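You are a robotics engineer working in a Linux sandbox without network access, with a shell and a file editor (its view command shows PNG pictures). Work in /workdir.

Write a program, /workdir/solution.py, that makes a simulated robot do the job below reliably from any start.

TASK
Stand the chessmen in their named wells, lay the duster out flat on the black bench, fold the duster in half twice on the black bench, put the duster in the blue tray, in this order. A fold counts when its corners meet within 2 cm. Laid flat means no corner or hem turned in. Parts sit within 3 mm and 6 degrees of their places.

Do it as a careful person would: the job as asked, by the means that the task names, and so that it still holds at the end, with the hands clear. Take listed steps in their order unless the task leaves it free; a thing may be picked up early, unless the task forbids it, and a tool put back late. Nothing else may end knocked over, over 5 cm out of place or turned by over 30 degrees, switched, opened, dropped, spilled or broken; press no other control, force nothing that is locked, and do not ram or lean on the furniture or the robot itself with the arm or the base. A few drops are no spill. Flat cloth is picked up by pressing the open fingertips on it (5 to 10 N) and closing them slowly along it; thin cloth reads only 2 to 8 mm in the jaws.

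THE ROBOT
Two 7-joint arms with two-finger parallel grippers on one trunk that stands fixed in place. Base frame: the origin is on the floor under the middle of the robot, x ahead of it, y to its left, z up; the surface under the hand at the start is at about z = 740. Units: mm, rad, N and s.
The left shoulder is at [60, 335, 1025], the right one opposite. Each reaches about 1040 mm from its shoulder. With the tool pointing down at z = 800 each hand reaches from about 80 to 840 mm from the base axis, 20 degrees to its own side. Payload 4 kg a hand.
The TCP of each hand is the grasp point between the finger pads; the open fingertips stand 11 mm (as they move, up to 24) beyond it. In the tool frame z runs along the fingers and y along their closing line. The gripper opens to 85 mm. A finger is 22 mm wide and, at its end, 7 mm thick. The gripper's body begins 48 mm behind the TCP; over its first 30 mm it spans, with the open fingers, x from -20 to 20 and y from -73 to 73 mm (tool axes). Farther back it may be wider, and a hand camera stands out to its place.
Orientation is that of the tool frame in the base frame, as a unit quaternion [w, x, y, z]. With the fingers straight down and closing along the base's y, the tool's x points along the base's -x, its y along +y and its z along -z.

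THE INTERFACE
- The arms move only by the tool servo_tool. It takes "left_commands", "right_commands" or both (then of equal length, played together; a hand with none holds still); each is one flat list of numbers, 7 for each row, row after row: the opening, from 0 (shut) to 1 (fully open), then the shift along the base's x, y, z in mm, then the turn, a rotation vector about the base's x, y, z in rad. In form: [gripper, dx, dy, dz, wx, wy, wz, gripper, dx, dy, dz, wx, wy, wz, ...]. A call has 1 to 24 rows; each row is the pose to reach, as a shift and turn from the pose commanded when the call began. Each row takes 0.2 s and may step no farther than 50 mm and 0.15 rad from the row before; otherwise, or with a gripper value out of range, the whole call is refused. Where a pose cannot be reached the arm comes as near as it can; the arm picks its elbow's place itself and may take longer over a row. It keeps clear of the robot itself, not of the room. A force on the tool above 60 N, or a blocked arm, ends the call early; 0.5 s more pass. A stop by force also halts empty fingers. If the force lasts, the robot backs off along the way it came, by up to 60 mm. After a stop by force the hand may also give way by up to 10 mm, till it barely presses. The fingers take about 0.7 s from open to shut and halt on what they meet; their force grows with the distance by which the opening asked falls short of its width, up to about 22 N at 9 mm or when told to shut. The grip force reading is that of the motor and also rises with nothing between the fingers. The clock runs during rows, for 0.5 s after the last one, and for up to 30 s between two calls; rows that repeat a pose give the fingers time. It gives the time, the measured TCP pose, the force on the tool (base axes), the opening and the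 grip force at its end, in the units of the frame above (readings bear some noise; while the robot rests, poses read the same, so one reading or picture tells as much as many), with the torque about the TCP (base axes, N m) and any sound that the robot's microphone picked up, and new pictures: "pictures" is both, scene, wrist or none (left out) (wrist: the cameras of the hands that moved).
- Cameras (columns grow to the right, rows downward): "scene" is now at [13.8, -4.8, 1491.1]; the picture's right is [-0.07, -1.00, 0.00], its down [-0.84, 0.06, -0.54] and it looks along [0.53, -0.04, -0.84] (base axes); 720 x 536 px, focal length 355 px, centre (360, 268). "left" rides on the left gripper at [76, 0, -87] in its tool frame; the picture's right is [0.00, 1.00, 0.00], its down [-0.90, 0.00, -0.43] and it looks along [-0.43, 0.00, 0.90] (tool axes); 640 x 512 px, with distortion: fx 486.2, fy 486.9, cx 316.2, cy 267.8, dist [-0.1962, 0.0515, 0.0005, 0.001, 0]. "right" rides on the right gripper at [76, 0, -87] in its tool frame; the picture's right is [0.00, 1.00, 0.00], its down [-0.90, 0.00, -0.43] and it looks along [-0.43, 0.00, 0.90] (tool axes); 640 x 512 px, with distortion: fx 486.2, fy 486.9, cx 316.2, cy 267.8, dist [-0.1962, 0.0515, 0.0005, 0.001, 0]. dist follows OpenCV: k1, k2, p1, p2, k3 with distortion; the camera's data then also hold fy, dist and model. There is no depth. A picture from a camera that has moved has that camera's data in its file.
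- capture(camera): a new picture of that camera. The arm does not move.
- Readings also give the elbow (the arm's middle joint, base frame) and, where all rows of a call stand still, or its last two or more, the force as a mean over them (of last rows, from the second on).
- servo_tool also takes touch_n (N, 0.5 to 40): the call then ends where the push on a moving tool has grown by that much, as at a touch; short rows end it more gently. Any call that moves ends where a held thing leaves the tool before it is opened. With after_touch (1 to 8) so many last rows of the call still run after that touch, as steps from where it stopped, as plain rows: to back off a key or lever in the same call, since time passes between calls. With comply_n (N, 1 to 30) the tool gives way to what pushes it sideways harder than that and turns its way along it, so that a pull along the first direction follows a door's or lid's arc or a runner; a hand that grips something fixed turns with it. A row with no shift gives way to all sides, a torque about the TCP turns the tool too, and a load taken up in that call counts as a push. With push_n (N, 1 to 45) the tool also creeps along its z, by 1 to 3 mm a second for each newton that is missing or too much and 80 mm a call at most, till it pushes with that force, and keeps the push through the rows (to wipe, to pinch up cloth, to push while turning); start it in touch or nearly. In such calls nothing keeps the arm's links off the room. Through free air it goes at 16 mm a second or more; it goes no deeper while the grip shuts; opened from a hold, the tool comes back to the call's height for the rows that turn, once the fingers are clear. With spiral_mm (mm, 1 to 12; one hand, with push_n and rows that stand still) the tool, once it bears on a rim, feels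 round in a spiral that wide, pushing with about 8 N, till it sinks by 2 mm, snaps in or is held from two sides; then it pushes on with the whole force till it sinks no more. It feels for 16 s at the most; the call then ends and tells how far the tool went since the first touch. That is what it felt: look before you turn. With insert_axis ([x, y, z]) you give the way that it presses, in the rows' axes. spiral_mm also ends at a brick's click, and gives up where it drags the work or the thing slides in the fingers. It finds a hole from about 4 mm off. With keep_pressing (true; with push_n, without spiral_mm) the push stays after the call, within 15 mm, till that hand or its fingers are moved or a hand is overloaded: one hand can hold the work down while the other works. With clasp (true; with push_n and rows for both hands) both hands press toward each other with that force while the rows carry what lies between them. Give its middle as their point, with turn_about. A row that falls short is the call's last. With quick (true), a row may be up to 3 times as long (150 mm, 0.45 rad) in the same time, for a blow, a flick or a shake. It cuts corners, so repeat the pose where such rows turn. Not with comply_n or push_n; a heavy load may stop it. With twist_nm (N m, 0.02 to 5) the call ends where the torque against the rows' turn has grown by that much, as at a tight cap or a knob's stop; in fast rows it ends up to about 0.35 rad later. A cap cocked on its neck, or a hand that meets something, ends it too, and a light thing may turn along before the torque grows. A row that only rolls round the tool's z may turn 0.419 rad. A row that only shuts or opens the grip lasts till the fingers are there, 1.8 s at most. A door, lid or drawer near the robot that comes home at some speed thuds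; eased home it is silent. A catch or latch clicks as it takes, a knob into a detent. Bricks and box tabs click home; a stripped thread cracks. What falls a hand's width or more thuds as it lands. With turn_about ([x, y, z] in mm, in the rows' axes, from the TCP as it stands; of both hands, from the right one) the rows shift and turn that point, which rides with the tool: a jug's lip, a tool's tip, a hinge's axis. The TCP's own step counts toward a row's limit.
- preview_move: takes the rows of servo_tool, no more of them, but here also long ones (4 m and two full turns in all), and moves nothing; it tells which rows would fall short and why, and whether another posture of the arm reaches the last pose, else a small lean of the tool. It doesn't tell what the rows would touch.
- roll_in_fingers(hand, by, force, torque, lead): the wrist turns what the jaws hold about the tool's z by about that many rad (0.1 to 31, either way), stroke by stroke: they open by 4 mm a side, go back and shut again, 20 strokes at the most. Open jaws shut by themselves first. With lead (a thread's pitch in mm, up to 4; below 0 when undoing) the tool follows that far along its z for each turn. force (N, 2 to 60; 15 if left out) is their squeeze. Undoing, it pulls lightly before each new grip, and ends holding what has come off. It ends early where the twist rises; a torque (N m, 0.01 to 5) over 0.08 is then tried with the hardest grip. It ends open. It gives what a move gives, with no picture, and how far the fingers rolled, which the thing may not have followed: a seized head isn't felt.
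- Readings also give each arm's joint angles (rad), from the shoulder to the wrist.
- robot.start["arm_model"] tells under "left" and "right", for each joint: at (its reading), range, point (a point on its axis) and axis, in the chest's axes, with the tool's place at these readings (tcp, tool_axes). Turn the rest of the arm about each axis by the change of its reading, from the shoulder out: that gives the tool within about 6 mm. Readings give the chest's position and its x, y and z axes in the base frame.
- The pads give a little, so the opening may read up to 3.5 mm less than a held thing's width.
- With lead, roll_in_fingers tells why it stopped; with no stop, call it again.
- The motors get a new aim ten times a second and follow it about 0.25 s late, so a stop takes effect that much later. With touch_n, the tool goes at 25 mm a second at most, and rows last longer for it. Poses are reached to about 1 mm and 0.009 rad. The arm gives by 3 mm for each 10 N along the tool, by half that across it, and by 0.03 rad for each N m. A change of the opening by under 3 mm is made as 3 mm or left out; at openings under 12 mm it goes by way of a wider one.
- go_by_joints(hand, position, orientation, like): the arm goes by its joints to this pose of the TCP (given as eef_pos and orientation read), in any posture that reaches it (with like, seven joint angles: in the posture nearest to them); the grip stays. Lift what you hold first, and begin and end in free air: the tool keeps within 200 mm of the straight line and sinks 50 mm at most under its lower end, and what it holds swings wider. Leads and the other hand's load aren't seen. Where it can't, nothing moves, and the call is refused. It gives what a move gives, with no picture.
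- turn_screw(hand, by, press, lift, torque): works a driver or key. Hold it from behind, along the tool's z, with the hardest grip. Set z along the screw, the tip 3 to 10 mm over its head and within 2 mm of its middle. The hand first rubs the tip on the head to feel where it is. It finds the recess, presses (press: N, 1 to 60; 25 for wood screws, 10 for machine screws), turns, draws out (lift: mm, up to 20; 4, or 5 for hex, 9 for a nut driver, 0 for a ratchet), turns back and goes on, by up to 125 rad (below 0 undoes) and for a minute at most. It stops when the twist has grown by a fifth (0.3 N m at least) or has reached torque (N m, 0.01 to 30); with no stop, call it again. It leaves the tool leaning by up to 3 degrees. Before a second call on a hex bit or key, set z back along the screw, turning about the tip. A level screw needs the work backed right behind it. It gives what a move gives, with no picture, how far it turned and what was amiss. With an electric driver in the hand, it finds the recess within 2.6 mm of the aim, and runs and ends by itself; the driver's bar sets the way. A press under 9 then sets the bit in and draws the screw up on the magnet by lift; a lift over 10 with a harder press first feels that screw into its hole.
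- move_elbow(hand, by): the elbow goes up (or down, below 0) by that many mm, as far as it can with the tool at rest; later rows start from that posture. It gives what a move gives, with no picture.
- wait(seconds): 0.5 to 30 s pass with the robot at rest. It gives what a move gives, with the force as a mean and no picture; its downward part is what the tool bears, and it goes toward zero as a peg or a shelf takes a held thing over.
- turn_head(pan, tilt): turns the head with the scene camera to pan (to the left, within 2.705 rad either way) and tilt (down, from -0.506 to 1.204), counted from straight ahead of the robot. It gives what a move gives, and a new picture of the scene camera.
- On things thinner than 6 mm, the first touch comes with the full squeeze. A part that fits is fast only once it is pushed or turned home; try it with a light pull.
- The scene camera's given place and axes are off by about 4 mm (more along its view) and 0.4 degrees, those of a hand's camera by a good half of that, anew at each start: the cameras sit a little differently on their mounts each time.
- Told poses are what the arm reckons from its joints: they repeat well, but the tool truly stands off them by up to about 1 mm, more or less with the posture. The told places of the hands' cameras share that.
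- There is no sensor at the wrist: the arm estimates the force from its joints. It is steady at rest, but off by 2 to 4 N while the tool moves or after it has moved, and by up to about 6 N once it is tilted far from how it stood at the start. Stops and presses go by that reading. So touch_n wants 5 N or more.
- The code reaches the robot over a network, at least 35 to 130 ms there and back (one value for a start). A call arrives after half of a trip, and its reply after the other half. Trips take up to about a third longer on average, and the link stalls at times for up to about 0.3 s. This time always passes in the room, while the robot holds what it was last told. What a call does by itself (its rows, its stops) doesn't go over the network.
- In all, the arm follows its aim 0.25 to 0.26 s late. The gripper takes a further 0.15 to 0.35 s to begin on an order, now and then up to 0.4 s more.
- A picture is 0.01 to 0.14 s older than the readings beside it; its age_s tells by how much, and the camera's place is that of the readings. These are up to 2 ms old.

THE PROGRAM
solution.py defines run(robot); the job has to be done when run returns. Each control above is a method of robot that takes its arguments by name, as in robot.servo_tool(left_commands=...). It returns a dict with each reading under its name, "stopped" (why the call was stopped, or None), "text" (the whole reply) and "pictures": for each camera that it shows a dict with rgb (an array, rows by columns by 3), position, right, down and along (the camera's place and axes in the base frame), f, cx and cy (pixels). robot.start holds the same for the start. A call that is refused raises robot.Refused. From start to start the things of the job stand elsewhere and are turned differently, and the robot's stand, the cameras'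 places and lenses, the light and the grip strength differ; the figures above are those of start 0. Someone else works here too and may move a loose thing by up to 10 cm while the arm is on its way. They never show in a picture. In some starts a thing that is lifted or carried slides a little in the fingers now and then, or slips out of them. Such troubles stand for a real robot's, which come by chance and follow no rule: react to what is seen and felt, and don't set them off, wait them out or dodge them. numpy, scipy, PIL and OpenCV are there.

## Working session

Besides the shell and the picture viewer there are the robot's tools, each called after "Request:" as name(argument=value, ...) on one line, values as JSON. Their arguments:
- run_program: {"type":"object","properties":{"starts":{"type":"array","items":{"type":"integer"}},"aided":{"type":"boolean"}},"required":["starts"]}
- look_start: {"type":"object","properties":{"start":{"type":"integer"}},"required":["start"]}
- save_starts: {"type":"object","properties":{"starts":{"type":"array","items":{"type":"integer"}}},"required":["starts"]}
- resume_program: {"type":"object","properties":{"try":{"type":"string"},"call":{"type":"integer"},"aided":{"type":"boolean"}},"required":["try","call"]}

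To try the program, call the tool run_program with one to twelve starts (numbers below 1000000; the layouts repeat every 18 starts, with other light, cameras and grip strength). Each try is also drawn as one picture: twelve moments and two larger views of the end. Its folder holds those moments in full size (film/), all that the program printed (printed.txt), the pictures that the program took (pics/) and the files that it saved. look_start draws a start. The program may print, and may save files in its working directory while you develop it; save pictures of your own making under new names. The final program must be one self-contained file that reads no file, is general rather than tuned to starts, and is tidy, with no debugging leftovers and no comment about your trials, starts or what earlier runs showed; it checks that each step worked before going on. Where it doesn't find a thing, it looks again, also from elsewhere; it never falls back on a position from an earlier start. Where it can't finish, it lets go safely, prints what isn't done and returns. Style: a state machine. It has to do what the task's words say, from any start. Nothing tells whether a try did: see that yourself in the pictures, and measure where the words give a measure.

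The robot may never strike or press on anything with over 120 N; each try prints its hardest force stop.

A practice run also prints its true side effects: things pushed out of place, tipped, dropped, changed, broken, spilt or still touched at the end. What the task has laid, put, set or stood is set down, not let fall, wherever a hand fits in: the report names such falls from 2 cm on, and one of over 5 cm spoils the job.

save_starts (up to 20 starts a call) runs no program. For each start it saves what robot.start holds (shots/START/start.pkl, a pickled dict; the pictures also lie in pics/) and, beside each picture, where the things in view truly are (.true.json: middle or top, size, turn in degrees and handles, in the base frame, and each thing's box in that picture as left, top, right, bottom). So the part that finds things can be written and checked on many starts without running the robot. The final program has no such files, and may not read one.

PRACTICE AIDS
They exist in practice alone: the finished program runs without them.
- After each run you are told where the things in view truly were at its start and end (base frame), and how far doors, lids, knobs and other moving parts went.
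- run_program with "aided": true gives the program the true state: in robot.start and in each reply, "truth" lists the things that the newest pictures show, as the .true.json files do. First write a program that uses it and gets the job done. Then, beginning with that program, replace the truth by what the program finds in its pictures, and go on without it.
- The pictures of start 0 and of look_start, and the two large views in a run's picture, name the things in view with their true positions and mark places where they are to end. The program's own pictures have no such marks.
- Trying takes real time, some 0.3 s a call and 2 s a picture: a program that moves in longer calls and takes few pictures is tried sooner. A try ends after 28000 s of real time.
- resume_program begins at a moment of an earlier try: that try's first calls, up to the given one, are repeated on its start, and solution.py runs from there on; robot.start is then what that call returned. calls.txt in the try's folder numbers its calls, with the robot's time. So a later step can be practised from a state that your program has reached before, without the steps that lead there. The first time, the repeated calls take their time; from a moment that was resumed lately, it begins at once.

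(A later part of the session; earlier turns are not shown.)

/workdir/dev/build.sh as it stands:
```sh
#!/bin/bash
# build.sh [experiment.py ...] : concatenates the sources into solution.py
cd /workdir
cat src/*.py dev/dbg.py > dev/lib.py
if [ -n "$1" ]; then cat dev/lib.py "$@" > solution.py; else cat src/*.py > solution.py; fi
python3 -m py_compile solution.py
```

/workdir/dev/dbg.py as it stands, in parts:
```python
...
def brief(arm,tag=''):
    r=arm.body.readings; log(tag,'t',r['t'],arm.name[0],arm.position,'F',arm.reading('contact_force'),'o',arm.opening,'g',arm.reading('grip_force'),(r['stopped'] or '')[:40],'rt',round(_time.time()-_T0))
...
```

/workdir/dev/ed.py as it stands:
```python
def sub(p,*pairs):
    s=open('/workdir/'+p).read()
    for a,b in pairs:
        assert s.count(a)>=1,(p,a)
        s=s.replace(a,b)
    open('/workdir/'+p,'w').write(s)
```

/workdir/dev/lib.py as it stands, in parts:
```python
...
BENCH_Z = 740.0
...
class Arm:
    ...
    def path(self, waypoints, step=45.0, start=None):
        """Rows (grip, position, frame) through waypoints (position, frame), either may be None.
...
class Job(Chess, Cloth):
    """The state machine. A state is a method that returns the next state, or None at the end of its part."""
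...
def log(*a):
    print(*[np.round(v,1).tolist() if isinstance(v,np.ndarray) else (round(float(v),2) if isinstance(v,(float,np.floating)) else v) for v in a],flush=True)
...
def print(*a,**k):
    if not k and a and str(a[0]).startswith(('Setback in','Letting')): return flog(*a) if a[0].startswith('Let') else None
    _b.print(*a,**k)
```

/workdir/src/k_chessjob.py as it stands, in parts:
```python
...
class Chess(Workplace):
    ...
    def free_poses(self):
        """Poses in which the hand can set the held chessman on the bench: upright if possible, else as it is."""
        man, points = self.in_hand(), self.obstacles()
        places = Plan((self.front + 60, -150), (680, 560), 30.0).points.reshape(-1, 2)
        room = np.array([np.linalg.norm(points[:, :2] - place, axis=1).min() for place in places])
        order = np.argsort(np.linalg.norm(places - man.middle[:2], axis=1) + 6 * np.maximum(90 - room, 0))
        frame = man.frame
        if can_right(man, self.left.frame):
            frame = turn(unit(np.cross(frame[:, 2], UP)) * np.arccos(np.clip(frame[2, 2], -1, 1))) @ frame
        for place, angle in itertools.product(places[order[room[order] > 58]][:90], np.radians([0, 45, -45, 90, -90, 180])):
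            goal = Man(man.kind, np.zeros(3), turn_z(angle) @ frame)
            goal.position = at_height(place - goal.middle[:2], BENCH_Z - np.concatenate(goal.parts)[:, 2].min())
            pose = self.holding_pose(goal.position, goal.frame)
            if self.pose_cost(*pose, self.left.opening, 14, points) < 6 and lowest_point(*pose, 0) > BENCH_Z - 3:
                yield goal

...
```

```bash
cd /workdir && sed -i 's/lowest_point(\*pose, 0) > BENCH_Z - 3/lowest_point(*pose, self.left.opening) > BENCH_Z - 2/' src/k_chessjob.py && grep -c "self.left.opening) > BENCH_Z - 2" src/k_chessjob.py && sed -n 1,400p src/m_clothjob.py
```

```text
1


# ---------------------------------------------------------------- handling the duster

PRESS = 7.0
SCAN_HEIGHT, SCAN_RADIUS = 440.0, 95.0
CAMERA_TILT = 0.445
UPRIGHT = np.zeros(3)
TRAY_STANCES = ((0.9, 340), (2.4, 300), (3.9, 340), (5.4, 270))


class Hold:
    """Where and how a hand pinches the duster."""

    def __init__(self, arm, place, body, opening, pleat=None, step=0.0):
        self.arm, self.place, self.opening = arm, np.array(place, float), opening
        self.body = body          # the way from the fingers into the cloth
        self.pleat = body if pleat is None else pleat
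        self.yaw = bearing(self.pleat)
        self.turn = 0.0           # how far the hand turns before it lets go
        self.step = step          # how much higher the inner finger stands, where the outer one is on the bench

    def pose(self, rise=0.0):
        """The hand over the hold; far out it leans, in the way that keeps both fingertips level."""
        for lean in (0, 0.1, -0.1, 0.2, -0.2, 0.3, -0.3):
            frame = turn(at_height(-left_of(self.body) * self.step / self.opening, 0)) @ tool_frame(self.yaw, lean)
            position = at_height(self.place, BENCH_Z + 11 * abs(lean) + self.step)
            position -= fingertip_reach(self.opening) * frame[:, 2]
            if np.linalg.norm(position + 110 * UP - WRIST_TO_TCP * frame[:, 2] - self.arm.shoulder) < 712:
                break
        return position + rise * UP, frame

    def leaning(self, tip, lean, opening=0.0):
        """The hand with its fingertips at `tip`, the fingers swung toward the cloth's body."""
        frame = turn(at_height(-lean * left_of(self.body), 0)) @ tool_frame(self.yaw)
        return tip - fingertip_reach(opening) * frame[:, 2], frame

    def giving_way(self, middle):
        """The shift during the pinch that keeps the inner finger as far from `middle` as it was."""
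        if self.step:
            return self.body * self.opening / 2
        toward = unit(middle - self.place)
        room = max(np.linalg.norm(middle - self.place) - 62, 0)
        return toward * min(abs(toward @ left_of(self.pleat)) * self.opening / 2, room)

    def spreading(self, frame, forward, outward):
        """Steps (opening, shift) in which the jaws open and move on, so that the cloth stays taut."""
        ways = np.array([forward, outward])
        shares = np.abs(ways @ frame[:2, 1])
        steps = [(opening, shares * opening / 2) for opening in np.linspace(14, self.opening, 4)]
        steps += [(self.opening, shares * self.opening / 2 + further) for further in ((7, 2), (14, 4), (21, 6))]
        return [(opening, at_height(gone @ ways, 0)) for opening, gone in steps]


def fingertip_pose(arm, tip, frame):
    """The shut hand's pose with its fingertips at `tip`, leaning from `frame` only as far as reach demands."""
    axis = np.cross(-UP, at_height(unit(tip[:2] - arm.shoulder[:2]), 0))
    for swing in itertools.chain([0], *((a, -a) for a in np.radians(np.arange(2, 62, 2)))):
        leaning = turn(swing * axis) @ frame
        position = tip - fingertip_reach(0) * leaning[:, 2] + 11 * abs(leaning[2, 0]) * UP
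        if 280 < np.linalg.norm(position - WRIST_TO_TCP * leaning[:, 2] - arm.shoulder) < 695:
            break
    return position, leaning


class Carry:
    """One hold, or two (left, right) that are moved like the ends of a bar.

    A station is the bar's middle, the fingertips' height over the bench, the share of the
    bar's swing and of the hands' turns that is done, and the hands' lean.
    """

    def __init__(self, holds, swing=0.0):
        self.holds, self.swing = holds, swing
        self.arms = [hold.arm for hold in holds]
        self.width = np.linalg.norm(holds[0].place - holds[-1].place)

    @property
    def middle(self):
        return (self.holds[0].place + self.holds[-1].place) / 2

    def bar(self, share=1.0):
        return heading(bearing(self.holds[0].place - self.holds[-1].place) + share * self.swing)

    def end(self, hold):
        return 0 if len(self.holds) == 1 else 1 if hold is self.holds[0] else -1

    def poses(self, hold, stations):
        half = self.end(hold) * self.width / 2
        return [fingertip_pose(hold.arm, at_height(middle + half * self.bar(share), BENCH_Z + rise),
                               turn(lean) @ tool_frame(hold.yaw + share * hold.turn))
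                for middle, rise, share, lean in stations]

    def ways(self, stations):
        return {hold.arm: self.poses(hold, stations) for hold in self.holds}

    def follow_hands(self):
        """Takes the holds' places, and the width between them, from where the fingertips are."""
        for hold in self.holds:
            hold.place = hold.arm.fingertips[:2]
        self.width = np.linalg.norm(self.holds[0].place - self.holds[-1].place)

    def rising(self, goal, rise):
        """Stations that lift what is held and bring it over a place."""
        return [(self.middle + gone * (goal - self.middle), 30 + climbed * (rise - 30), gone, UPRIGHT)
                for climbed, gone in ((0.5, 0), (0.8, 0.15), (0.95, 0.4), (1, 0.7), (1, 1))]


def middle_of(places):
    return (places.min(0) + places.max(0)) / 2


def find_front_edge(view):
    """The x of the bench's front edge: its lit top begins behind its shaded face."""
    plan = Plan((170, -240), (450, 240), 2.0)
    shade = np.log(np.median(plan.of(view, view.rgb[..., 2]), 1) + 5)
    return plan.points[ndimage.gaussian_filter1d(shade, 1.5, order=1).argmax(), 0, 0] + 8


class Handling(Workplace):
    """Ways to look at the duster, to pinch it, to carry it and to let it go."""

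    def __init__(self, robot):
        super().__init__(robot)
        self.lane = self.shape = None

    def measure_tray(self, stances):
        """Looks at the tray with the right hand's camera; returns the views that agree on it."""
        arm, views = self.right, []
        for view, _ in self.overviews((480, -250)):
            tray = search_tray(view)
            if tray:
                break
        else:
            raise Setback('the tray is not to be seen')
        self.tray, arm.grip = tray, FULL_OPENING
        for roll, distance in stances:
            yaws = bearing(tray.centre - arm.shoulder[:2]) + roll + np.array([0, 0.3, -0.3, 0.6, -0.6])
            poses = self.look_poses(arm, tray.place((0, 0)), distance, 0.2, yaws, lean=-0.2)
            if poses:
                self.travel(arm, *poses[0][1:])
                view = self.body.look('right')
                seen = PlateView(Tray, view, fingers_in(view, arm))
                found = seen.fit(search_tray(view) or tray, (14, 7, 4, 2, 1.5), free_height=3)
                flog('tray view',found.pose,found.support,len(seen.which)) #DBG
                if found.support > 0.6:
                    if np.linalg.norm(found.centre - tray.centre) > 20:
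                        views = []
                    self.tray = tray = found
                    views.append(seen)
        return views

    def calibrate_on_tray(self):
        """Measures the tray from all round, and with it the right hand camera's mounting."""
        views = self.measure_tray(TRAY_STANCES)
        if len(views) < 3:
            raise Setback('the tray could not be measured')
        self.body.mount_errors['right'], self.tray, _ = calibrate_camera(views, self.tray)
        flog('tray',self.body.mount_errors['right'][:3],np.degrees(self.body.mount_errors['right'][3:])*10,self.tray.pose,'front',self.front) #DBG

    def choose_lane(self):
        """Finds a clear place for the flat duster, with a run-up behind it."""
        front = self.front
        square = Plan((-SIDE / 2, -SIDE / 2), (SIDE / 2 + 1, SIDE / 2 + 1), SIDE / 10).points.reshape(-1, 2)
        run_up = Plan((SIDE / 2, -SIDE / 2), (330, SIDE / 2 + 1), SIDE / 10).points.reshape(-1, 2)
        best = (np.inf, None)
        for pose in itertools.product(front + np.arange(176, 275, 14), np.arange(-250, 100, 7),
                                      np.radians([-15, -8, 0, 8])):
            lane = Plate(*pose)
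            lying, swept = lane.place(square, BENCH_Z), lane.place(run_up, BENCH_Z)
            gaps = [self.tray.distance(lying).min() * 1.5, self.stand.distance(lying).min(),
                    self.stand.distance(swept).min() + 15, (lying[:, 0].min() - front) * 1.5,
                    *(np.linalg.norm(lying[:, :2] - place, axis=1).min() - 30 for place in self.loose_places())]
            cost = np.sum(np.exp(-np.array(gaps) / 25)) + (abs(pose[1] + 40) + 4 * abs(pose[0] - 470)) / 2000 + abs(pose[2]) / 3
            if cost < best[0]:
                best = (cost, lane)
        self.lane = lane = best[1]
        lane.front, lane.back = (front - lane.centre[0]) - abs(np.tan(lane.yaw)) * SIDE / 2, 330.0
        if self.leaflet:
            local = lane.local(self.leaflet.points)
            lane.back = min([lane.back, *local[np.abs(local[:, 1]) < SIDE / 2 + 15, 0] - 20])
        flog('lane',lane.pose,np.degrees(lane.yaw),lane.front,lane.back,best[0]) #DBG

    def spot_duster(self):
        """Rough places on the duster, by the head camera."""
        for view, _ in self.overviews((480, -40)):
            for pixels in blobs(yellow_mask(view), 150):
                places = view.on_plane(pixels, BENCH_Z + 10)[:, :2]
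                if BENCH_PLAN.holds(places.mean(0)):
                    return places
        raise Setback('the duster is not to be seen')

    def stand_by(self, arm):
        """The pose where a hand waits, clear of the duster and of the other hand's view."""
        position = np.array([450.0, -70.0 + 450.0 * arm.side, 1000.0])
        return position, tool_frame(bearing(arm.shoulder - position), -0.2)

    def scan(self, centre):
        """Looks down on the duster from four places with a hand camera."""
        options = []
        for arm, yaw in itertools.product(self.body.arms, np.arange(24) * np.pi / 12):
            poses = []
            for corner in range(4):
                aside = at_height(SCAN_RADIUS * heading(yaw + np.pi / 4 + corner * np.pi / 2), 0)
                frame = turn(np.cross(UP, aside) / SCAN_HEIGHT) @ tool_frame(yaw + 0.12 * (corner - 1.5), -CAMERA_TILT)
                eye = at_height(centre + 38 * heading(yaw), BENCH_Z + SCAN_HEIGHT) + aside
                poses.append((eye - frame @ CAMERA_IN_TOOL, frame))
            cost = max(arm.strain(*pose) for pose in poses) + 0.05 * self.effort(arm, *poses[0])
            cost += 0.15 * abs(np.cos(2 * yaw))
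            options.append((cost + 10 * (arm.name not in self.body.mount_errors), arm, poses))
        cost, arm, poses = min(options, key=lambda option: option[0])
        other = self.body.other(arm)
        flog('scan by',arm.name,cost) #DBG
        arm.grip = FULL_OPENING
        away = other.path([self.stand_by(other)])
        self.body.play({arm: arm.path([(None, None)] * min(len(away) - 1, 3) + poses[:1]), other: away})
        other.straighten()
        self.shape = Shape(self.look_from(arm, poses), centre)
        arm.straighten()
        dump(self, centre) #DBG
        return self.shape

    def look_from(self, arm, poses):
        views, hidden = [], []
        for pose in poses:
            if np.linalg.norm(pose[0] - arm.position) > 5:
                arm.move(pose)
            views.append(self.body.look(arm.name))
            hidden.append(fingers_in(views[-1], arm))
        self.last_views=views,hidden #DBG
        return Stereo(views, hidden)

    def examine_at(self, centre):
        """Scans the duster where it should be, and looks for it afresh if it is not there."""
        try:
            if np.linalg.norm(self.scan(centre).centre - centre) > 70:
                self.scan(self.shape.centre)
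        except Setback:
            self.scan(middle_of(self.spot_duster()))
        return self.shape

    def hand_risk(self, arm, poses, obstacles):
        """How hard it is for an arm to pass through these poses; infinite if it cannot."""
        rolls = [arm.posture(*pose)[2] for pose in poses]
        strain = max(arm.strain(*pose) for pose in poses)
        if strain > 1.05 or np.abs(np.diff(rolls)).max() > 2:
            return np.inf
        gap = min(hand_clearance(*pose, 26, obstacles) for pose in poses)
        return np.inf if gap < 6 else 1.5 * strain ** 2 + 3 / gap

    def arrange(self, carry, stations, turns):
        """Gives each hand its best yaw and turn (cost, angle) for the stations; tells the cost."""
        obstacles, choices = self.obstacles(), []
        for hold, options in zip(carry.holds, turns):
            choices.append([])
            for hold.yaw in bearing(hold.pleat) + np.array([0, np.pi]):
                if hold.place[0] < self.front + 32 or hand_clearance(*hold.pose(), hold.opening, obstacles) < 7:
                    continue
                for cost, hold.turn in options:
                    poses = [hold.pose(), hold.pose(110), *carry.poses(hold, stations)]
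                    cost += self.hand_risk(hold.arm, poses, obstacles)
                    if cost < np.inf:
                        choices[-1].append((cost, hold.yaw, hold.turn, poses))
                        break
        best = (np.inf, ())
        for choice in itertools.product(*choices):
            cost = sum(option[0] for option in choice)
            if len(choice) > 1 and cost < best[0]:
                gap = min(self.body.gap_between(dict(zip(carry.arms, pair)))
                          for pair in zip(choice[0][3], choice[1][3]))
                cost += np.inf if gap < 104 else max(150 - gap, 0) / 30
            best = min(best, (cost, choice), key=lambda option: option[0])
        for hold, (_, yaw, angle, _) in zip(carry.holds, best[1]):
            hold.yaw, hold.turn = yaw, angle
        return best[0]

    def glide(self, ways, step=30.0):
        """Moves the hands in step through their waypoints (position, frame)."""
        paths = {arm: [(arm.grip, arm.position, arm.frame)] for arm in ways}
        for goals in zip(*ways.values()):
            legs = [(path, goal - path[-1][1], rotvec_of(frame @ path[-1][2].T))
                    for path, (goal, frame) in zip(paths.values(), goals)]
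            count = int(np.ceil(max(max(np.linalg.norm(shift) / step, np.linalg.norm(rotvec) / 0.13, 1)
                                    for _, shift, rotvec in legs)))
            for path, shift, rotvec in legs:
                grip, position, frame = path[-1]
                path += [(grip, position + t * shift, turn(t * rotvec) @ frame)
                         for t in np.arange(1, count + 1) / count]
        self.body.play({arm: path[1:] for arm, path in paths.items()}, tolerance=12)

    def press(self, holds, force=PRESS):
        self.body.servo({h.arm: [[h.arm.grip / FULL_OPENING, 0, 0, 0, 0, 0, 0]] * 8 for h in holds},
                        push_n=force)

    def hover(self, holds, poses):
        """Brings the open hands to poses over their holds, and makes sure that the duster is still there."""
        for arm in self.body.arms:
            if all(hold.arm is not arm for hold in holds):
                self.travel(arm, *self.stand_by(arm))
        for hold, pose in sorted(zip(holds, poses), key=lambda pair: np.linalg.norm(pair[0].arm.position - pair[1][0])):
            hold.arm.grip = hold.opening
            self.travel(hold.arm, *pose)
            if len(holds) > 1:
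                hold.arm.raise_elbow()
        view = self.body.look(hold.arm.name)
        if self.shape.has_moved(view, fingers_in(view, hold.arm) | arms_in(view, [self.body.other(hold.arm)])):
            raise Setback('the duster is not where it was')

    def pinch(self, holds, middle):
        """Presses the open fingertips on the cloth and closes them along it.

        Meanwhile each hand gives way toward `middle`, so that two do not pull at each other.
        """
        for hold in holds:
            hold.arm.grip = hold.opening
        self.glide({h.arm: [h.pose(35)] for h in holds})
        self.glide({h.arm: [h.pose(6)] for h in holds}, 10)
        self.press(holds)
        count, rows = int(max(hold.opening for hold in holds) / 9), {}
        for hold in holds:
            openings, way = [*np.linspace(hold.opening, 15, count)[1:], 0], hold.giving_way(middle)
            rows[hold.arm] = [[o / FULL_OPENING, *way * (1 - o / hold.opening), 0, 0, 0, 0] for o in openings]
            hold.arm.grip = 0.0
        self.body.servo(rows, push_n=PRESS)
        self.body.servo({h.arm: [[0, 0, 0, rise, 0, 0, 0] for rise in (6, 14, 22, 30)] for h in holds})
        for h in holds: flog('  pinched',h.arm.name,h.place,h.opening,h.arm.opening) #DBG

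    def take_up(self, holds):
        """Pinches at all the holds, deeper in the cloth where it fails."""
        missing, middle = holds, np.mean([hold.place for hold in holds], 0)
        for _ in range(3):
            self.pinch(missing, middle)
            missing = [hold for hold in holds if hold.arm.opening < 1.4]
            if not missing:
                return
            for hold in missing:
                hold.place, hold.opening = hold.place + (3 if hold.step else 6) * hold.body, hold.opening + 7
                hold.arm.set_grip(hold.opening)
        raise Setback('the duster could not be pinched')

    def pick_up(self, carry):
        self.hover(carry.holds, [hold.pose(110) for hold in carry.holds])
        self.take_up(carry.holds)
        carry.follow_hands()

    def check_grip(self, carry):
        if min(arm.opening for arm in carry.arms) < 0.9:
            raise Setback('the duster slipped from the fingers')

    def tension(self):
        bar = unit(self.left.position - self.right.position)
        return (self.right.reading('contact_force') - self.left.reading('contact_force')) @ bar / 2

    def stretch(self, carry, widest):
        """Draws the hands apart, step by step, until the cloth between them is just taut."""
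        for _ in range(30):
            apart = self.left.position - self.right.position
            carry.width, tension = np.linalg.norm(apart), self.tension()
            if tension > 3.2 or carry.width > widest:
                break
            self.body.servo({arm: [[0, *3 * arm.side * unit(apart), 0, 0, 0]] for arm in carry.arms})
            self.check_grip(carry)
        flog('  stretched',carry.width,tension,self.left.opening,self.right.opening) #DBG
        carry.width -= max(tension - 2.5, 0)

    def shake(self, carry):
        swing = at_height(45 * left_of(carry.bar()), 0)
        rows = [[0, *(k * swing), 0, 0, 0] for k in (1, 1, -1, -1, 1, 1, -1, -1, 0, 0, 0, 0, 0)]
        self.body.servo({arm: rows for arm in carry.arms}, quick=True)

    def unpinch(self, carry, forward):
        """Presses the fingertips down and opens them, which spreads the pleat again."""
        self.press(carry.holds, 5.0)
        rows = {}
        for hold in carry.holds:
            steps = hold.spreading(hold.arm.frame, forward, carry.end(hold) * carry.bar())
            rows[hold.arm] = [[opening / FULL_OPENING, *shift, 0, 0, 0] for opening, shift in steps]
            hold.arm.grip = hold.opening
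        self.body.servo(rows, push_n=5.0)
        self.body.servo({arm: [[arm.grip / FULL_OPENING, 0, 0, rise, 0, 0, 0]
                               for rise in (10, 25, 60, 100, 140)] for arm in carry.arms})

    def fit_in(self, carry, laying, forward):
        """Shifts the stations aside, and narrows the hands if need be, till they have room to let go."""
        obstacles = self.obstacles()

        def room(hold, stations):
            poses = carry.poses(hold, stations)
            position, frame = poses[-1]
            opening, shift = hold.spreading(frame, forward, carry.end(hold) * carry.bar())[-1]
            passing = min(hand_clearance(a + t * (b - a), frame, 0, obstacles)
                          for (a, _), (b, _) in zip(poses, poses[1:]) for t in (0.3, 0.6, 1))
            return min(passing, hand_clearance(position + shift, frame, opening, obstacles))

        for carry.width in carry.width - np.array([0, 10, 20, 35, 50]) * (carry.width > 200):
            for aside in (0, 7, -7, 14, -14, 21, -21, 30, -30):
                stations = [(middle + aside * self.lane.axes[:, 1], *rest) for middle, *rest in laying]
                if min(room(hold, stations[-4:]) for hold in carry.holds) > 7:
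                    flog('  fit in',aside,carry.width) #DBG
                    return stations
```

```bash
cd /workdir && sed -n 401,760p src/m_clothjob.py
```

```text
        raise Setback('there is no room to lay the duster down')

    def clear_place(self, coming_from):
        """A free place on the bench for the duster in a heap, with a free way to it."""
        places = Plan((self.front + 150, -300), (640, 160), 15.0).points.reshape(-1, 2)
        gaps = [plate.distance(places) for plate in (self.stand, self.tray) if plate]
        for man in self.loose_places():
            gaps.append(np.linalg.norm(places - man, axis=1) - 30)
            gaps.append(np.min([np.linalg.norm(coming_from + t * (places - coming_from) - man, axis=1)
                                for t in (0.25, 0.5, 0.75)], 0) + 60)
        costs = np.sum(np.exp(-np.array(gaps) / 50), 0) + np.linalg.norm(places - (480, -60), axis=1) / 2500
        return places[costs.argmin()]

    def put_down(self):
        """Lowers the duster onto a free place, if a hand holds it, and opens that hand."""
        holding = [arm for arm in self.body.arms if arm.grip == 0 and arm.opening > 0.9]
        for arm in self.body.arms:
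            if arm not in holding and arm.grip == 0:
                arm.set_grip(30)
        if not holding:
            return
        if len(holding) == 1:
            other = self.body.other(holding[0])
            self.travel(other, *self.stand_by(other))
        middle = np.mean([arm.fingertips for arm in holding], 0)
        goal = self.clear_place(middle[:2])
        high = max(middle[2], BENCH_Z + 260)
        shifts = [(middle[:2], high), (goal + (50, 0), high), (goal - (30, 0), BENCH_Z + 22)]
        self.glide({arm: [fingertip_pose(arm, at_height(arm.fingertips[:2] - middle[:2] + place, height),
                                         tool_frame(swing_and_yaw(arm.frame)[1]))
                          for place, height in shifts] for arm in holding})
        for arm in holding:
            arm.set_grip(30)


class Cloth(Handling):
    """States that lay out, fold and put away the duster."""

    def __init__(self, robot):
        super().__init__(robot)
        self.last_area = 0.0
        self.creases = []     # for each fold made so far, the side of the duster that its crease is on
        self.expected = None  # where the duster should be

    def find_duster(self):
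        """Looks where the duster and the things around it are, and chooses a place to lay it out."""
        self.heap = None
        if self.failures or self.loose_places():
            self.survey_bench()
        self.measure_tray(TRAY_STANCES[1:2])
        self.choose_lane()
        self.expected = middle_of(self.spot_duster())
        return self.examine

    def examine(self):
        """Scans the duster and decides on the next step. Ends the work if it lies folded in the tray."""
        shape, folds = self.examine_at(self.expected), len(self.creases)
        if shape.untidiness(folds) > 1:
            self.creases = []
            return self.move_duster if self.tray.distance(shape.centre) < 0 else self.spread
        if folds < 2:
            return (self.first_fold, self.second_fold)[folds]
        self.measure_tray(TRAY_STANCES[1:2])
        flog('  tray margin',self.tray.distance(shape.outline).max()) #DBG
        return None if self.tray.distance(shape.outline).max() < -4 else self.put_in_tray

    def laid(self, place):
        """Notes that a step went through, and goes on to look at its result."""
        self.expected, self.failures = place, 0
        return self.examine

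    def move_duster(self):
        """Lifts the duster by any place that the fingers can get at, and lays it on a free place."""
        shape, obstacles, options = self.shape, self.obstacles(), []
        depth = ndimage.distance_transform_edt(shape.mask)[::12, ::12]
        places = shape.plan.points[::12, ::12][depth > min(25, 0.7 * depth.max())]
        for place, arm in itertools.product(places, self.body.arms):
            cost = shape.height_at(place) / 15 + np.linalg.norm(place - shape.centre) / 30
            for way in heading(bearing(place - arm.shoulder[:2]) + np.arange(1, 5) * np.pi / 4).T:
                hold = Hold(arm, place, way, 56)
                gap = hand_clearance(*hold.pose(), hold.opening, obstacles)
                if gap > 9:
                    options.append((cost + 60 / gap + 3 * arm.strain(*hold.pose()), hold))
        for _, hold in sorted(options, key=lambda option: option[0] + self.whim()):
            carry, goal = Carry([hold]), self.clear_place(hold.place)
            stations = [(place, rise, 1, UPRIGHT) for place, rise in (
                (hold.place, 180), (hold.place, 350), (goal + (70, 0), 350), (goal + (40, 0), 190), (goal - (45, 0), 12))]
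            if self.arrange(carry, stations, [[(abs(angle), angle) for angle in (0, 0.8, -0.8)]]) < np.inf:
                self.pick_up(carry)
                self.glide(carry.ways(stations), 30)
                self.unpinch(carry, heading(np.pi))
                return self.laid(goal)
        raise Setback('the duster is out of reach')

    @staticmethod
    def hold_at(arm, spot, hem=None):
        """A pinch near a spot. Its pleat runs along the `hem` that the hands share, else into the cloth."""
        if hem is None:
            inset, opening = (40, 56) if spot.is_tip else (16, 46)
            return Hold(arm, spot.place + inset * spot.inward, spot.inward, opening)
        across = left_of(hem) * np.sign(left_of(hem) @ spot.inward)
        return Hold(arm, spot.place + 31 * across + 16 * spot.is_tip * hem, spot.inward, 44, hem)

    def pair_cost(self, a, b, corners):
        """Low for two spots, `b` counter-clockwise from `a`, that are likely to lie on one hem."""
        shape, length, along = self.shape, np.linalg.norm(b.place - a.place), unit(b.place - a.place)
        if length < 120:
            return np.inf
        cost = sum(min(spot.doubt, 3.5 + 0.3 * spot.doubt) for spot in (a, b))
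        if shape.joined(a, b):
            cost += (2 + 2 * (shape.area > 0.85 * SIDE ** 2)) * (2 - a.is_tip - b.is_tip) - length / 45
        elif a.is_tip and b.is_tip and not shape.joined(b, a):
            facing = min(a.inward @ along, -b.inward @ along)
            cost += 4 - min(length, SIDE) / 70 + 20 * max(facing - 0.8, 0) + 8 * (length > SIDE + 12)
        elif not (a.is_tip or b.is_tip) and any(shape.joined(a, c) and shape.joined(c, b) for c in corners):
            cost += 10 - length / 70
        else:
            return np.inf
        if shape.area > 0.7 * SIDE ** 2:
            as_before = abs(along @ self.lane.axes[:, 1]) > 0.7 and shape.area < self.last_area + 0.02 * SIDE ** 2
            cost += shape.folds_facing(along) / 40 + 6 * as_before
        return cost

    def laying(self, trail, length):
        """Stations that drag the hanging duster down onto the lane, or in over the bench's front edge."""
        lane = self.lane
        if trail > 0:
            end = max(SIDE / 2 + 18 - length, lane.front + 95)
            start = min(end + length + 145, lane.back)
            profile = [(start, length + 45), (start - 10, length - 10), (start - 110, length - 75),
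                       (end + 100, 45), (end - 12, 22), (end, 4)]
        else:
            edge = lane.front
            end = np.clip(edge + length + 25, SIDE / 2 - 62, max(650 - lane.centre[0], SIDE / 2 - 62))
            profile = [(edge - 35, length + 45), (edge - 35, 100), (edge + 30, 45), (end - 50, 28),
                       (end + 12, 22), (end, 4)]
        return [(lane.place((along, 0), BENCH_Z)[:2], rise, 1, UPRIGHT) for along, rise in profile]

    def plan_spread(self, spots, arms, trail=None):
        """Cost, carry and stations for hanging the duster by one or two spots and laying it out."""
        a, b = spots[0], spots[-1]
        hems = [a.hems[1], b.hems[0]] if self.shape.joined(a, b) else [None, None]
        holds = sorted(map(self.hold_at, arms, spots, hems), key=lambda hold: -hold.arm.side)
        carry, (forward, across) = Carry(holds), self.lane.axes.T
        if len(holds) > 1:
            carry.swing = wrap(bearing(across) - bearing(carry.bar(0)))
            ahead = -left_of(carry.bar(0))
            sides = [hold.body @ ahead for hold in holds]
            trail = np.sign(sum(sides) + 0.004 * (self.shape.centre - carry.middle) @ ahead)
            tips = {arm: spot.is_tip for arm, spot in zip(arms, spots)}
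            goals = [forward * (np.sign(side) if abs(side) > 0.3 else trail) - across * hold.arm.side * tips[hold.arm]
                     for hold, side in zip(holds, sides)]
            angles = [carry.swing if hems[0] is not None else wrap(bearing(goal) - hold.yaw)
                      for goal, hold in zip(goals, holds)]
        else:
            angles = [wrap(bearing(forward * trail) - holds[0].yaw)]
        turns = [[(2 * abs(angle) * (1 - share), angle * share) for share in (1, 0.75, 0.5, 0.25)] for angle in angles]
        by_corners = len(spots) > 1 and all(spot.is_tip and spot.doubt < 6 for spot in spots)
        length = 255 if by_corners else 310 if len(spots) > 1 else 350
        rising = carry.rising(self.lane.place((120 if trail > 0 else -100, 0), BENCH_Z)[:2], length + 70)
        laying = self.laying(trail, length)
        return self.arrange(carry, rising + laying, turns) + 0.8 * (trail > 0), carry, rising, laying

    def best_spread(self):
        tips, best = self.shape.tips()[:7], (np.inf,)
        corners = [tip for tip in tips if tip.doubt < 4]
        options = [(14 + min(tip.doubt, 3.5 + 0.3 * tip.doubt) + 15 * max(self.shape.area / SIDE ** 2 - 0.45, 0) - 1.5 * trail,
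                    [tip], [arm], trail) for tip in tips[:4] for arm in self.body.arms for trail in (-1, 1)]
        for a, b in itertools.permutations(tips + self.shape.hems(), 2):
            cost = self.pair_cost(a, b, corners)
            options += [(cost, [a, b], arms, None) for arms in (self.body.arms, self.body.arms[::-1])
                        if cost < np.inf and arms[0].side * unit(a.place - b.place) @ self.lane.axes[:, 1] > -0.45]
        options = [(cost + self.whim(), *option) for cost, *option in options]
        for count, (cost, *option) in enumerate(sorted(options, key=lambda option: option[0])):
            if cost + 1 >= best[0]:
                break
            if count > 60 and len(option[0]) > 1 and not all(spot.is_tip for spot in option[0]) and count % 5:
                continue
            extra, *plan = self.plan_spread(*option)
            if cost + extra < best[0]:
                best = (cost + extra, *plan)
                self.note=''.join('c' if p.is_tip else 'h' for p in option[0])+('-' if plan[2][0][0][0]<plan[2][-1][0][0] else '+'); self.note=self.note.upper() if self.shape.joined(option[0][0],option[0][-1]) else self.note; said=(cost,extra,self.note,*[(p.place.round().tolist(),round(p.doubt,1)) for p in option[0]]) #DBG
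        if best[0] < np.inf: flog(' spread',*said) #DBG
        return best[1:]

    def spread(self):
        """Hangs the duster by the best spots that show, and drags it out over the lane."""
        plan, self.last_area = self.best_spread(), self.shape.area
        if not plan:
            return self.move_duster
        carry, rising, laying = plan
        self.pick_up(carry)
        self.glide(carry.ways(rising), 40)
        self.check_grip(carry)
        if len(carry.holds) > 1:
            self.stretch(carry, 300)
            self.glide(carry.ways(rising[-1:]))
        self.shake(carry)
        forward = unit(laying[-1][0] - laying[0][0])
        self.glide(carry.ways(self.fit_in(carry, laying, forward)), 28)
        self.unpinch(carry, forward)
        self.note+=f'{carry.width:.0f}' #DBG
        return self.laid(self.lane.centre)

    def crowding(self, middle, travel, half):
        """High if a cloth of these half sizes, lying here, would be near the stand, the tray or the edge."""
        points = Plate(*middle, bearing(travel)).place(edge_model(np.array(half), 0)[0], BENCH_Z)
        gaps = [self.tray.distance(points).min(), self.stand.distance(points).min(), points[:, 0].min() - self.front]
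        return 8 * np.sum(np.exp(-np.array(gaps) / 14))

    def plan_hanging(self, holds, length, end, travel, lean, floor=0.0):
        """Cost, carry and stations for hanging the duster by a crease and laying it down behind the hands."""
        carry, axis = Carry(holds), at_height(lean * left_of(travel), 0)
        carry.swing = wrap(bearing(left_of(travel)) - bearing(holds[0].pleat), np.pi)
        top, layers = length + 30 + 6 * floor, 4 if self.creases else 2
        profile = [(length + 64, top - floor, 0), (length + 32, length - 10 + 3 * floor, 0.1),
                   (length - 38, length - 62 + floor, 0.5), (28, 26 + layers, 0.9), (0, 7 + layers, 1)]
        laying = [(end - back * travel, floor + rise, 1, share * axis) for back, rise, share in profile]
        over = carry.middle - 50 * (floor > 0) * travel
        rising = [(carry.middle, 70, 0, UPRIGHT), (over, top, 0, UPRIGHT)]
        rising += [(over + gone * (laying[0][0] - over), top, gone, UPRIGHT) for gone in (0.5, 1)]
        leaving = [(end + ahead * travel, floor + rise, 1, axis)
                   for ahead, rise in (((25, 22), (40, 55)) if floor else ((32, 14), (46, 50)))]
        cost = self.arrange(carry, rising + laying + leaving, [[(0, carry.swing)]] * 2)
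        if cost < np.inf:
            twist = max(abs(frame[2, 0]) for hold in holds for _, frame in carry.poses(hold, laying))
            cost += 0.5 * abs(carry.swing) + 2 * (0.5 - lean) + 14 * max(twist - 0.3, 0)
        return cost, carry, rising, laying, leaving

    def best_hanging(self, options):
        """The way of travel and the plan that cost least; an option is a cost and plan_hanging's arguments."""
        best = (np.inf,)
        for extra, *option in sorted(options, key=lambda option: option[0]):
            if extra + 0.5 < best[0]:
                cost, *plan = self.plan_hanging(*option)
                cost += extra + self.whim()
                if cost < best[0]:
                    best = (cost, option[3], *plan)
                    said=(cost,extra,len(option[0]),option[2],round(np.degrees(bearing(option[3]))),option[4],round(np.degrees(plan[0].swing))) #DBG
        if best[0] == np.inf:
            raise Setback('the hands cannot take the duster where it lies')
        flog(' hang',*said) #DBG
        return best[1:]

    def hang_and_lay(self, carry, rising, laying, leaving, opening):
        """Lifts the held crease, lays the duster down behind it, and slips the fingers off forward."""
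        self.glide(carry.ways(rising), 25)
        SNAP(self,'hang') #DBG
        self.check_grip(carry)
        self.glide(carry.ways(laying), 20)
        for arm in carry.arms:
            arm.grip = opening
        self.body.servo({arm: [[opening / FULL_OPENING, 0, 0, 0, 0, 0, 0]] * 2 for arm in carry.arms})
        self.glide(carry.ways(leaving), 14)
        self.glide(carry.ways([(leaving[-1][0], 170, 1, UPRIGHT)]), 40)

    def fold_options(self, holds, ways, half, length):
        """Options for laying the folded duster, of these half sizes, on or near the lane."""
        options = []
        for (extra, angle), shift, lean in itertools.product(ways, [(0, 0), (40, 0), (0, 50), (40, 50)], (0.5, 0.3, 0.1)):
            goal, travel = self.lane.centre + shift, heading(np.radians(angle))
            extra += self.crowding(goal, travel, half) + self.crowding(goal - 65 * travel, travel, half) / 2
            extra += np.linalg.norm(goal - (500, -20)) / 150
            options.append((extra, holds, length, goal + (length - SIDE / 4) * travel, travel, lean))
        return options

    def side_middles(self):
        corners = self.shape.corners()
        return (corners + np.roll(corners, -1, 0)) / 2

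    def first_fold(self):
        """Pinches the middles of two opposite hems, lifts them, and lays the two halves down together."""
        middles, options = self.side_middles(), []
        ways = [(0, -90), (0, 90), (0.5, -105), (0.5, 75), (0.5, -75), (0.5, 105)]
        for ends in zip(middles, np.roll(middles, 2, 0)):
            if unit(ends[0] - ends[1])[1] > -0.3:
                holds = [Hold(arm, end + 17 * unit(other - end), unit(other - end), 44)
                         for arm, end, other in zip(self.body.arms, ends, ends[::-1])]
                options += self.fold_options(holds, ways, (SIDE / 4, SIDE / 2), 123)
        travel, carry, rising, laying, leaving = self.best_hanging(options)
        self.pick_up(carry)
        self.hang_and_lay(carry, rising, laying, leaving, 16)
        self.creases = [travel]
        return self.laid(laying[-1][0] - 50 * travel)

    def second_fold(self):
        """A pinch at the open hems would take the upper layer only. So one hand pinches the first crease
        and lifts till both layers rise in a ridge, and the other hand takes that ridge by its far end."""
        middles = self.side_middles()
        k = np.argmax(middles @ self.creases[0])
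        along, width = unit(middles[k - 2] - middles[k]), np.linalg.norm(middles[k - 2] - middles[k])
        arm = self.left if along[1] < 0 else self.right
        lifting = Hold(arm, middles[k] + 8 * along, along, 50)
        catching = Hold(self.body.other(arm), middles[k - 2] - 14 * along, -along, 76)
        holds = sorted((lifting, catching), key=lambda hold: -hold.arm.side)
        ways = [(0, 0), (0.5, -15), (0.5, 15), (2, 180), (2.5, 165)]
        travel, carry, rising, laying, leaving = self.best_hanging(self.fold_options(holds, ways, (SIDE / 4, SIDE / 4), 122))
        stances = [catching.leaning(at_height(lifting.place + ahead * along + aside * left_of(along), BENCH_Z + 155), 0.1)
                   for ahead, aside in ((184, -25), (184, 25), (146, 25), (146, -25))]
        self.hover([lifting, catching], [lifting.pose(110), stances[0]])
        self.take_up([lifting])
        self.glide({arm: [lifting.leaning(at_height(lifting.place, BENCH_Z + 100), 0.3)]}, 10)
        span = self.catch_ridge(catching, arm.fingertips + 30 * UP, stances, width + 5)
        self.glide({hold.arm: [hold.leaning(at_height(lifting.place + ahead * along, BENCH_Z + 105), 0)]
                    for hold, ahead in ((lifting, 0), (catching, span - 6))}, 12)
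        self.stretch(carry, span + 4)
        self.hang_and_lay(carry, rising[1:], laying, leaving, 24)
        self.creases = [self.creases[0], travel]
        return self.laid(laying[-1][0] - 50 * travel)

    def catch_ridge(self, hold, apex, stances, longest):
        """Straddles the end of the ridge just under its crest and grips it; tells how far from the apex."""
        arm, across = hold.arm, at_height(left_of(hold.body), 0)
        end = self.look_from(arm, stances).crest(apex, -hold.body, longest)
        dump_views(f'ridge{_N[0]:02d}.pkl',*self.last_views,apex=apex,along=-hold.body) #DBG
        aside = (end - apex) @ across
        end -= np.clip(aside, -16, 16) * across
        way = unit(end - apex)
        crest, down = end - 12 * way, unit(-UP + way[2] * way)
        flog('  crest',end-apex,'aside',aside) #DBG
        self.glide({arm: [hold.leaning(crest + depth * down, 0.3) for depth in (-25, 18)]}, 20)
        arm.set_grip(14, 3)
        arm.set_grip(0)
        SNAP(self,'caught') #DBG
        if arm.opening < 1.4:
            raise Setback('the ridge could not be gripped')
        return np.linalg.norm(crest - apex) - 3

    def put_in_tray(self):
        """Scoops up the second crease, by both ends if both hands reach the tray, and lays the duster in."""
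        corners, options = self.shape.corners(), []
        sides = np.roll(corners, -1, 0) - corners
        k = np.argmin([left_of(unit(side)) @ self.creases[1] for side in sides])
        along, middle = unit(sides[k]), corners[k] + sides[k] / 2 + 7 * left_of(unit(sides[k]))
        inward, half = left_of(along), max(np.linalg.norm(sides[k]) / 2 - 15, 57) * np.sign(along[1])
        to_hems = -22 * np.sign(along @ self.creases[0])
        square = self.tray.yaw + np.pi / 2 * round((bearing(-inward) - self.tray.yaw) / (np.pi / 2))
        for extra, arms, offsets in ((0, self.body.arms, (half, -half)), (5, [self.right], [to_hems]), (7, [self.left], [to_hems])):
            holds = [Hold(arm, middle + offset * along, inward, 34, along, step=4) for arm, offset in zip(arms, offsets)]
            for slant, lean, aside in itertools.product((0, -0.12), (0.5, 0.3, 0.1), (0, 12)):
                travel = heading(square + slant)
                end = self.tray.centre + (0, aside) + 51 * travel - np.mean(offsets) * left_of(-travel)
                options.append((extra + 4 * abs(slant) + aside / 30, holds, 124, end, travel, lean, TRAY_FLOOR - BENCH_Z))
        travel, carry, rising, laying, leaving = self.best_hanging(options)
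        self.pick_up(carry)
        self.hang_and_lay(carry, rising, laying, leaving, 24)
        self.creases[1] = travel
        return self.laid(self.tray.centre)
```

```bash
cd /workdir && cat > dev/e_full.py <<'E'
def run(robot):
    job=Job(robot); job.run()
    log('t',job.body.readings['t'],'rt',_time.time()-_T0)
E
dev/build.sh dev/e_full.py && python3 dev/lint.py dev/lib.py && grep -n "def untidiness" -A22 src/h_duster.py && cat > dev/brief.py <<'E'
import re,sys,glob,json,numpy as np
# one line per run: states of the cloth part, setbacks
for f in sorted(glob.glob(f'runs/{sys.argv[1]}_start*/log.txt'),key=lambda f:int(f.split('start')[1].split('/')[0])):
    out=[]; st=''
    for l in open(f):
        w=l.split()
        if not w: continue
        if w[0]=='STATE':
            st=w[1]
            if st in('first_fold','second_fold','put_in_tray','move_duster','find_duster'): out.append({'first_fold':'F1','second_fold':'F2','put_in_tray':'TRAY','move_duster':'mv','find_duster':'find'}[st]+(f'@{float(w[3]):.0f}' if st=='find_duster' else ''))
        elif w[0]=='spread': out.append(w[3])
        elif w[0]=='scan' and w[1]!='by':
            m=re.search(r'\[\[.*\]\]',l); C=np.array(json.loads(m.group())) if m else None; a=float(w[3])
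            if out and out[-1] in('F1','F2','TRAY') and C is not None:
                D=np.linalg.norm(C[:,None]-C,axis=2); out[-1]+='('+(f'{np.sort(D,1)[:,1].max():.0f}' if out[-1]=='F1' else f'{D.max():.0f}')+')'
            else: out.append(f'{a*100:.0f}')
        elif w[0]=='untidy': out[-1]+=f'u{float(w[2]):.1f}' if float(w[2])<3 else ''
        elif w[0]=='SETBACK': out.append('!'+st+':'+re.sub(r"SETBACK Setback\(.(the )?|.\) t [0-9.]* call",'',l.strip()).replace('hand did not arrive','')[-48:]+'!')
    print(f[9:-8],' '.join(out)[:int(sys.argv[2]) if len(sys.argv)>2 else 420])
E
```

```text
undefined []
attrs ['Refused', 'SimpleNamespace', 'discard', 'format_exc', 'fun', 'time']
unused ['brief', 'truth', 'crop', 'load_scan', 'run_view', 'overlay', 'sees']
160:    def untidiness(self, folds):
161-        """Under one if the duster lies flat, or neatly folded in half so many times: its outline
162-        is then a full rectangle of the right size, and nothing stands up."""
163-        corners = self.corners()
164-        sides = np.roll(corners, -1, 0) - corners
165-        lengths = np.linalg.norm(sides, axis=1)
166-        beyond = np.max([(self.outline - a) @ -left_of(unit(side)) for a, side in zip(corners, sides)], 0)
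167-        missing = max(np.linalg.norm(self.outline - corner, axis=1).min() for corner in corners)
168-        skew = np.abs(np.sum(sides * np.roll(sides, 1, 0), 1) / (lengths * np.roll(lengths, 1))).max()
169-        wanted = (SIDE + 3) / np.array([(1, 1, 1, 1), (2, 2, 1, 1), (2, 2, 2, 2)][folds])
170-        marks = [np.abs(np.sort(lengths) - wanted).max() / (13, 11, 12)[folds], np.abs(beyond).max() / (9, 10, 12)[folds],
171-                 missing / (8, 12, 14)[folds], skew / (0.1, 0.12, 0.18)[folds],
172-                 np.percentile(self.height[self.mask], 99.5) / (12, 24, 36)[folds]]
173-        flog('  untidy',folds,np.round(marks,2).tolist(),lengths) #DBG
174-        return max(marks)
175-
176-    def has_moved(self, view, hidden):
177-        """Whether a new view shows the duster elsewhere."""
178-        cells, heights = self.plan.points[self.mask], self.height[self.mask]
179-        points = np.concatenate([at_height(cells, CLOTH_Z + share * heights) for share in (0, 0.5, 1)])
180-        pixels = np.round(view.project(points)).astype(int)
181-        pixels = pixels[((pixels >= 0) & (pixels < view.valid.shape[::-1])).all(1)]
182-        expected = np.zeros(view.valid.shape, bool)
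```

```bash
cd /workdir && python3 - <<'E'
import sys; sys.path.insert(0,'dev')
from ed import sub
sub('dev/brief.py',("out[-1]+=f'u{float(w[2]):.1f}' if float(w[2])<3 else ''","u=max(json.loads(re.search(r'\\[.*?\\]',l).group())); out[-1]+=f'u{u:.1f}' if u<2 else ''"))
E
dev/build.sh dev/e_full.py
```

```text
(no output)
```

Request:
run_program(starts=[4,9,6], aided=true)

```text
start 4: the program ran to its end; ended at 3000 s after 1618 calls; force stops 0; side effects: none; picture: runs/050_start4/film.png
truly, at the start (base frame, mm): cream show stand middle [535.0, 202.0, 752.0], turned -177.0 degrees; red bishop middle [250.0, 284.0, 771.0], turned 117.0 degrees; red queen middle [307.0, 286.0, 779.0], turned 48.0 degrees; red king middle [329.0, 574.0, 786.0], turned 127.0 degrees; red bishop middle [506.0, 364.0, 771.0], turned -146.0 degrees; red rook middle [487.0, 435.0, 766.0], turned -99.0 degrees; red knight middle [276.0, 189.0, 769.0], turned 129.0 degrees; red knight middle [354.0, 371.0, 769.0], turned 151.0 degrees; red rook middle [406.0, 438.0, 766.0], turned -169.0 degrees; duster middle [468.0, 36.0, 764.0], its own corners [[527.0, 19.0, 741.0], [520.0, -66.0, 741.0], [404.0, 53.0, 775.0], [442.0, 134.0, 773.0]], 20% lying open; black bench top [610.0, 30.0, 740.0], turned -90.0 degrees; tray top [440.0, -330.0, 744.0], turned -90.0 degrees; blue tray middle [440.0, -330.0, 751.0], turned -90.0 degrees
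truly, at the end (base frame, mm): cream show stand middle [535.0, 202.0, 752.0], turned -177.0 degrees; red bishop middle [462.0, 162.0, 787.0], turned 119.0 degrees; red queen middle [562.0, 167.0, 795.0], turned 51.0 degrees; red king middle [511.0, 165.0, 802.0], turned -177.0 degrees; red bishop middle [612.0, 169.0, 787.0], turned -142.0 degrees; red rook middle [459.0, 218.0, 782.0], turned -88.0 degrees; red knight middle [509.0, 220.0, 785.0], turned -177.0 degrees; red knight middle [559.0, 222.0, 785.0], turned -177.0 degrees; red rook middle [610.0, 225.0, 782.0], turned -176.0 degrees; duster middle [487.0, -41.0, 741.0], its own corners [[634.0, -192.0, 741.0], [343.0, -186.0, 749.0], [341.0, 105.0, 751.0], [633.0, 106.0, 745.0]], 100% lying open; black bench top [610.0, 30.0, 740.0], turned -90.0 degrees; tray top [429.0, -345.0, 744.0], turned -92.0 degrees; blue tray middle [429.0, -345.0, 751.0], turned -92.0 degrees
Not done: the duster does not lie in the tray, laid flat and folded twice.
t 3000.0 rt 6726.64

start 9: the program ran to its end; ended at 2928 s after 1637 calls; force stops 0; side effects: none; picture: runs/050_start9/film.png
truly, at the start (base frame, mm): cream show stand middle [606.0, 384.0, 752.0], turned 102.0 degrees; red bishop middle [561.0, 210.0, 771.0], turned 140.0 degrees; red queen middle [504.0, 190.0, 779.0], turned -166.0 degrees; red king middle [443.0, 491.0, 786.0], turned -154.0 degrees; red bishop middle [480.0, 419.0, 771.0], turned -158.0 degrees; red rook middle [338.0, 318.0, 766.0], turned 92.0 degrees; red knight middle [382.0, 205.0, 769.0], turned 85.0 degrees; red knight middle [294.0, 192.0, 769.0], turned 20.0 degrees; red rook middle [323.0, 542.0, 766.0], turned 6.0 degrees; duster middle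 [589.0, 49.0, 760.0], its own corners [[657.0, 11.0, 741.0], [589.0, -54.0, 741.0], [529.0, 66.0, 741.0], [620.0, 142.0, 741.0]], 22% lying open; black bench top [660.0, 30.0, 740.0], turned -90.0 degrees; tray top [490.0, -330.0, 744.0], turned -90.0 degrees; blue tray middle [490.0, -330.0, 751.0], turned -90.0 degrees; leaflet middle [886.0, 236.0, 873.0], turned -82.0 degrees
truly, at the end (base frame, mm): cream show stand middle [606.0, 384.0, 752.0], turned 102.0 degrees; red bishop middle [555.0, 450.0, 787.0], turned 138.0 degrees; red queen middle [576.0, 352.0, 795.0], turned -169.0 degrees; red king middle [565.0, 400.0, 802.0], turned -74.0 degrees; red bishop middle [587.0, 303.0, 787.0], turned -160.0 degrees; red rook middle [642.0, 314.0, 782.0], turned 102.0 degrees; red knight middle [630.0, 365.0, 785.0], turned 103.0 degrees; red knight middle [620.0, 413.0, 785.0], turned 103.0 degrees; red rook middle [610.0, 462.0, 782.0], turned 9.0 degrees; duster middle [422.0, 25.0, 742.0], its own corners [[282.0, 172.0, 741.0], [273.0, -116.0, 741.0], [564.0, -126.0, 741.0], [574.0, 158.0, 741.0]], 96% lying open; black bench top [660.0, 30.0, 740.0], turned -90.0 degrees; tray top [490.0, -330.0, 744.0], turned -90.0 degrees; blue tray middle [490.0, -330.0, 751.0], turned -90.0 degrees
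Not done: the duster does not lie in the tray, laid flat and folded twice.
t 2927.7 rt 6891.49

start 6: the program ran to its end; ended at 2930 s after 1630 calls; force stops 0; side effects: none; picture: runs/050_start6/film.png
truly, at the start (base frame, mm): cream show stand middle [560.0, 172.0, 752.0], turned 115.0 degrees; red bishop middle [257.0, 188.0, 771.0], turned 44.0 degrees; red queen middle [363.0, 167.0, 779.0], turned 93.0 degrees; red king middle [336.0, 313.0, 786.0], turned 35.0 degrees; red bishop middle [569.0, 348.0, 771.0], turned 135.0 degrees; red rook middle [309.0, 187.0, 766.0], turned -81.0 degrees; red knight middle [268.0, 401.0, 769.0], turned -132.0 degrees; red knight middle [338.0, 413.0, 769.0], turned 145.0 degrees; red rook middle [329.0, 238.0, 766.0], turned 69.0 degrees; duster middle [456.0, -26.0, 761.0], its own corners [[508.0, -32.0, 745.0], [493.0, -114.0, 747.0], [409.0, -62.0, 741.0], [438.0, 87.0, 741.0]], 22% lying open; black bench top [610.0, -70.0, 740.0], turned -90.0 degrees; tray top [440.0, -430.0, 744.0], turned -90.0 degrees; leaflet middle [862.0, 139.0, 873.0], turned -95.0 degrees
truly, at the end (base frame, mm): cream show stand middle [560.0, 172.0, 752.0], turned 115.0 degrees; red bishop middle [496.0, 225.0, 787.0], turned 99.0 degrees; red queen middle [538.0, 134.0, 795.0], turned 87.0 degrees; red king middle [516.0, 179.0, 802.0], turned 117.0 degrees; red bishop middle [558.0, 88.0, 787.0], turned 130.0 degrees; red rook middle [547.0, 249.0, 782.0], turned -66.0 degrees; red knight middle [567.0, 204.0, 785.0], turned 115.0 degrees; red knight middle [588.0, 158.0, 785.0], turned 116.0 degrees; red rook middle [610.0, 112.0, 782.0], turned 114.0 degrees; duster middle [328.0, -155.0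, 745.0], its own corners [[256.0, 22.0, 749.0], [461.0, -71.0, 747.0], [404.0, -322.0, 761.0], [272.0, -165.0, 740.0]], 59% lying open; black bench top [610.0, -70.0, 740.0], turned -90.0 degrees; tray top [433.0, -439.0, 744.0], turned -91.0 degrees; blue tray middle [433.0, -439.0, 751.0], turned -91.0 degrees
Not done: the duster does not lie in the tray, laid flat and folded twice.
t 2930.4 rt 6784.83
```

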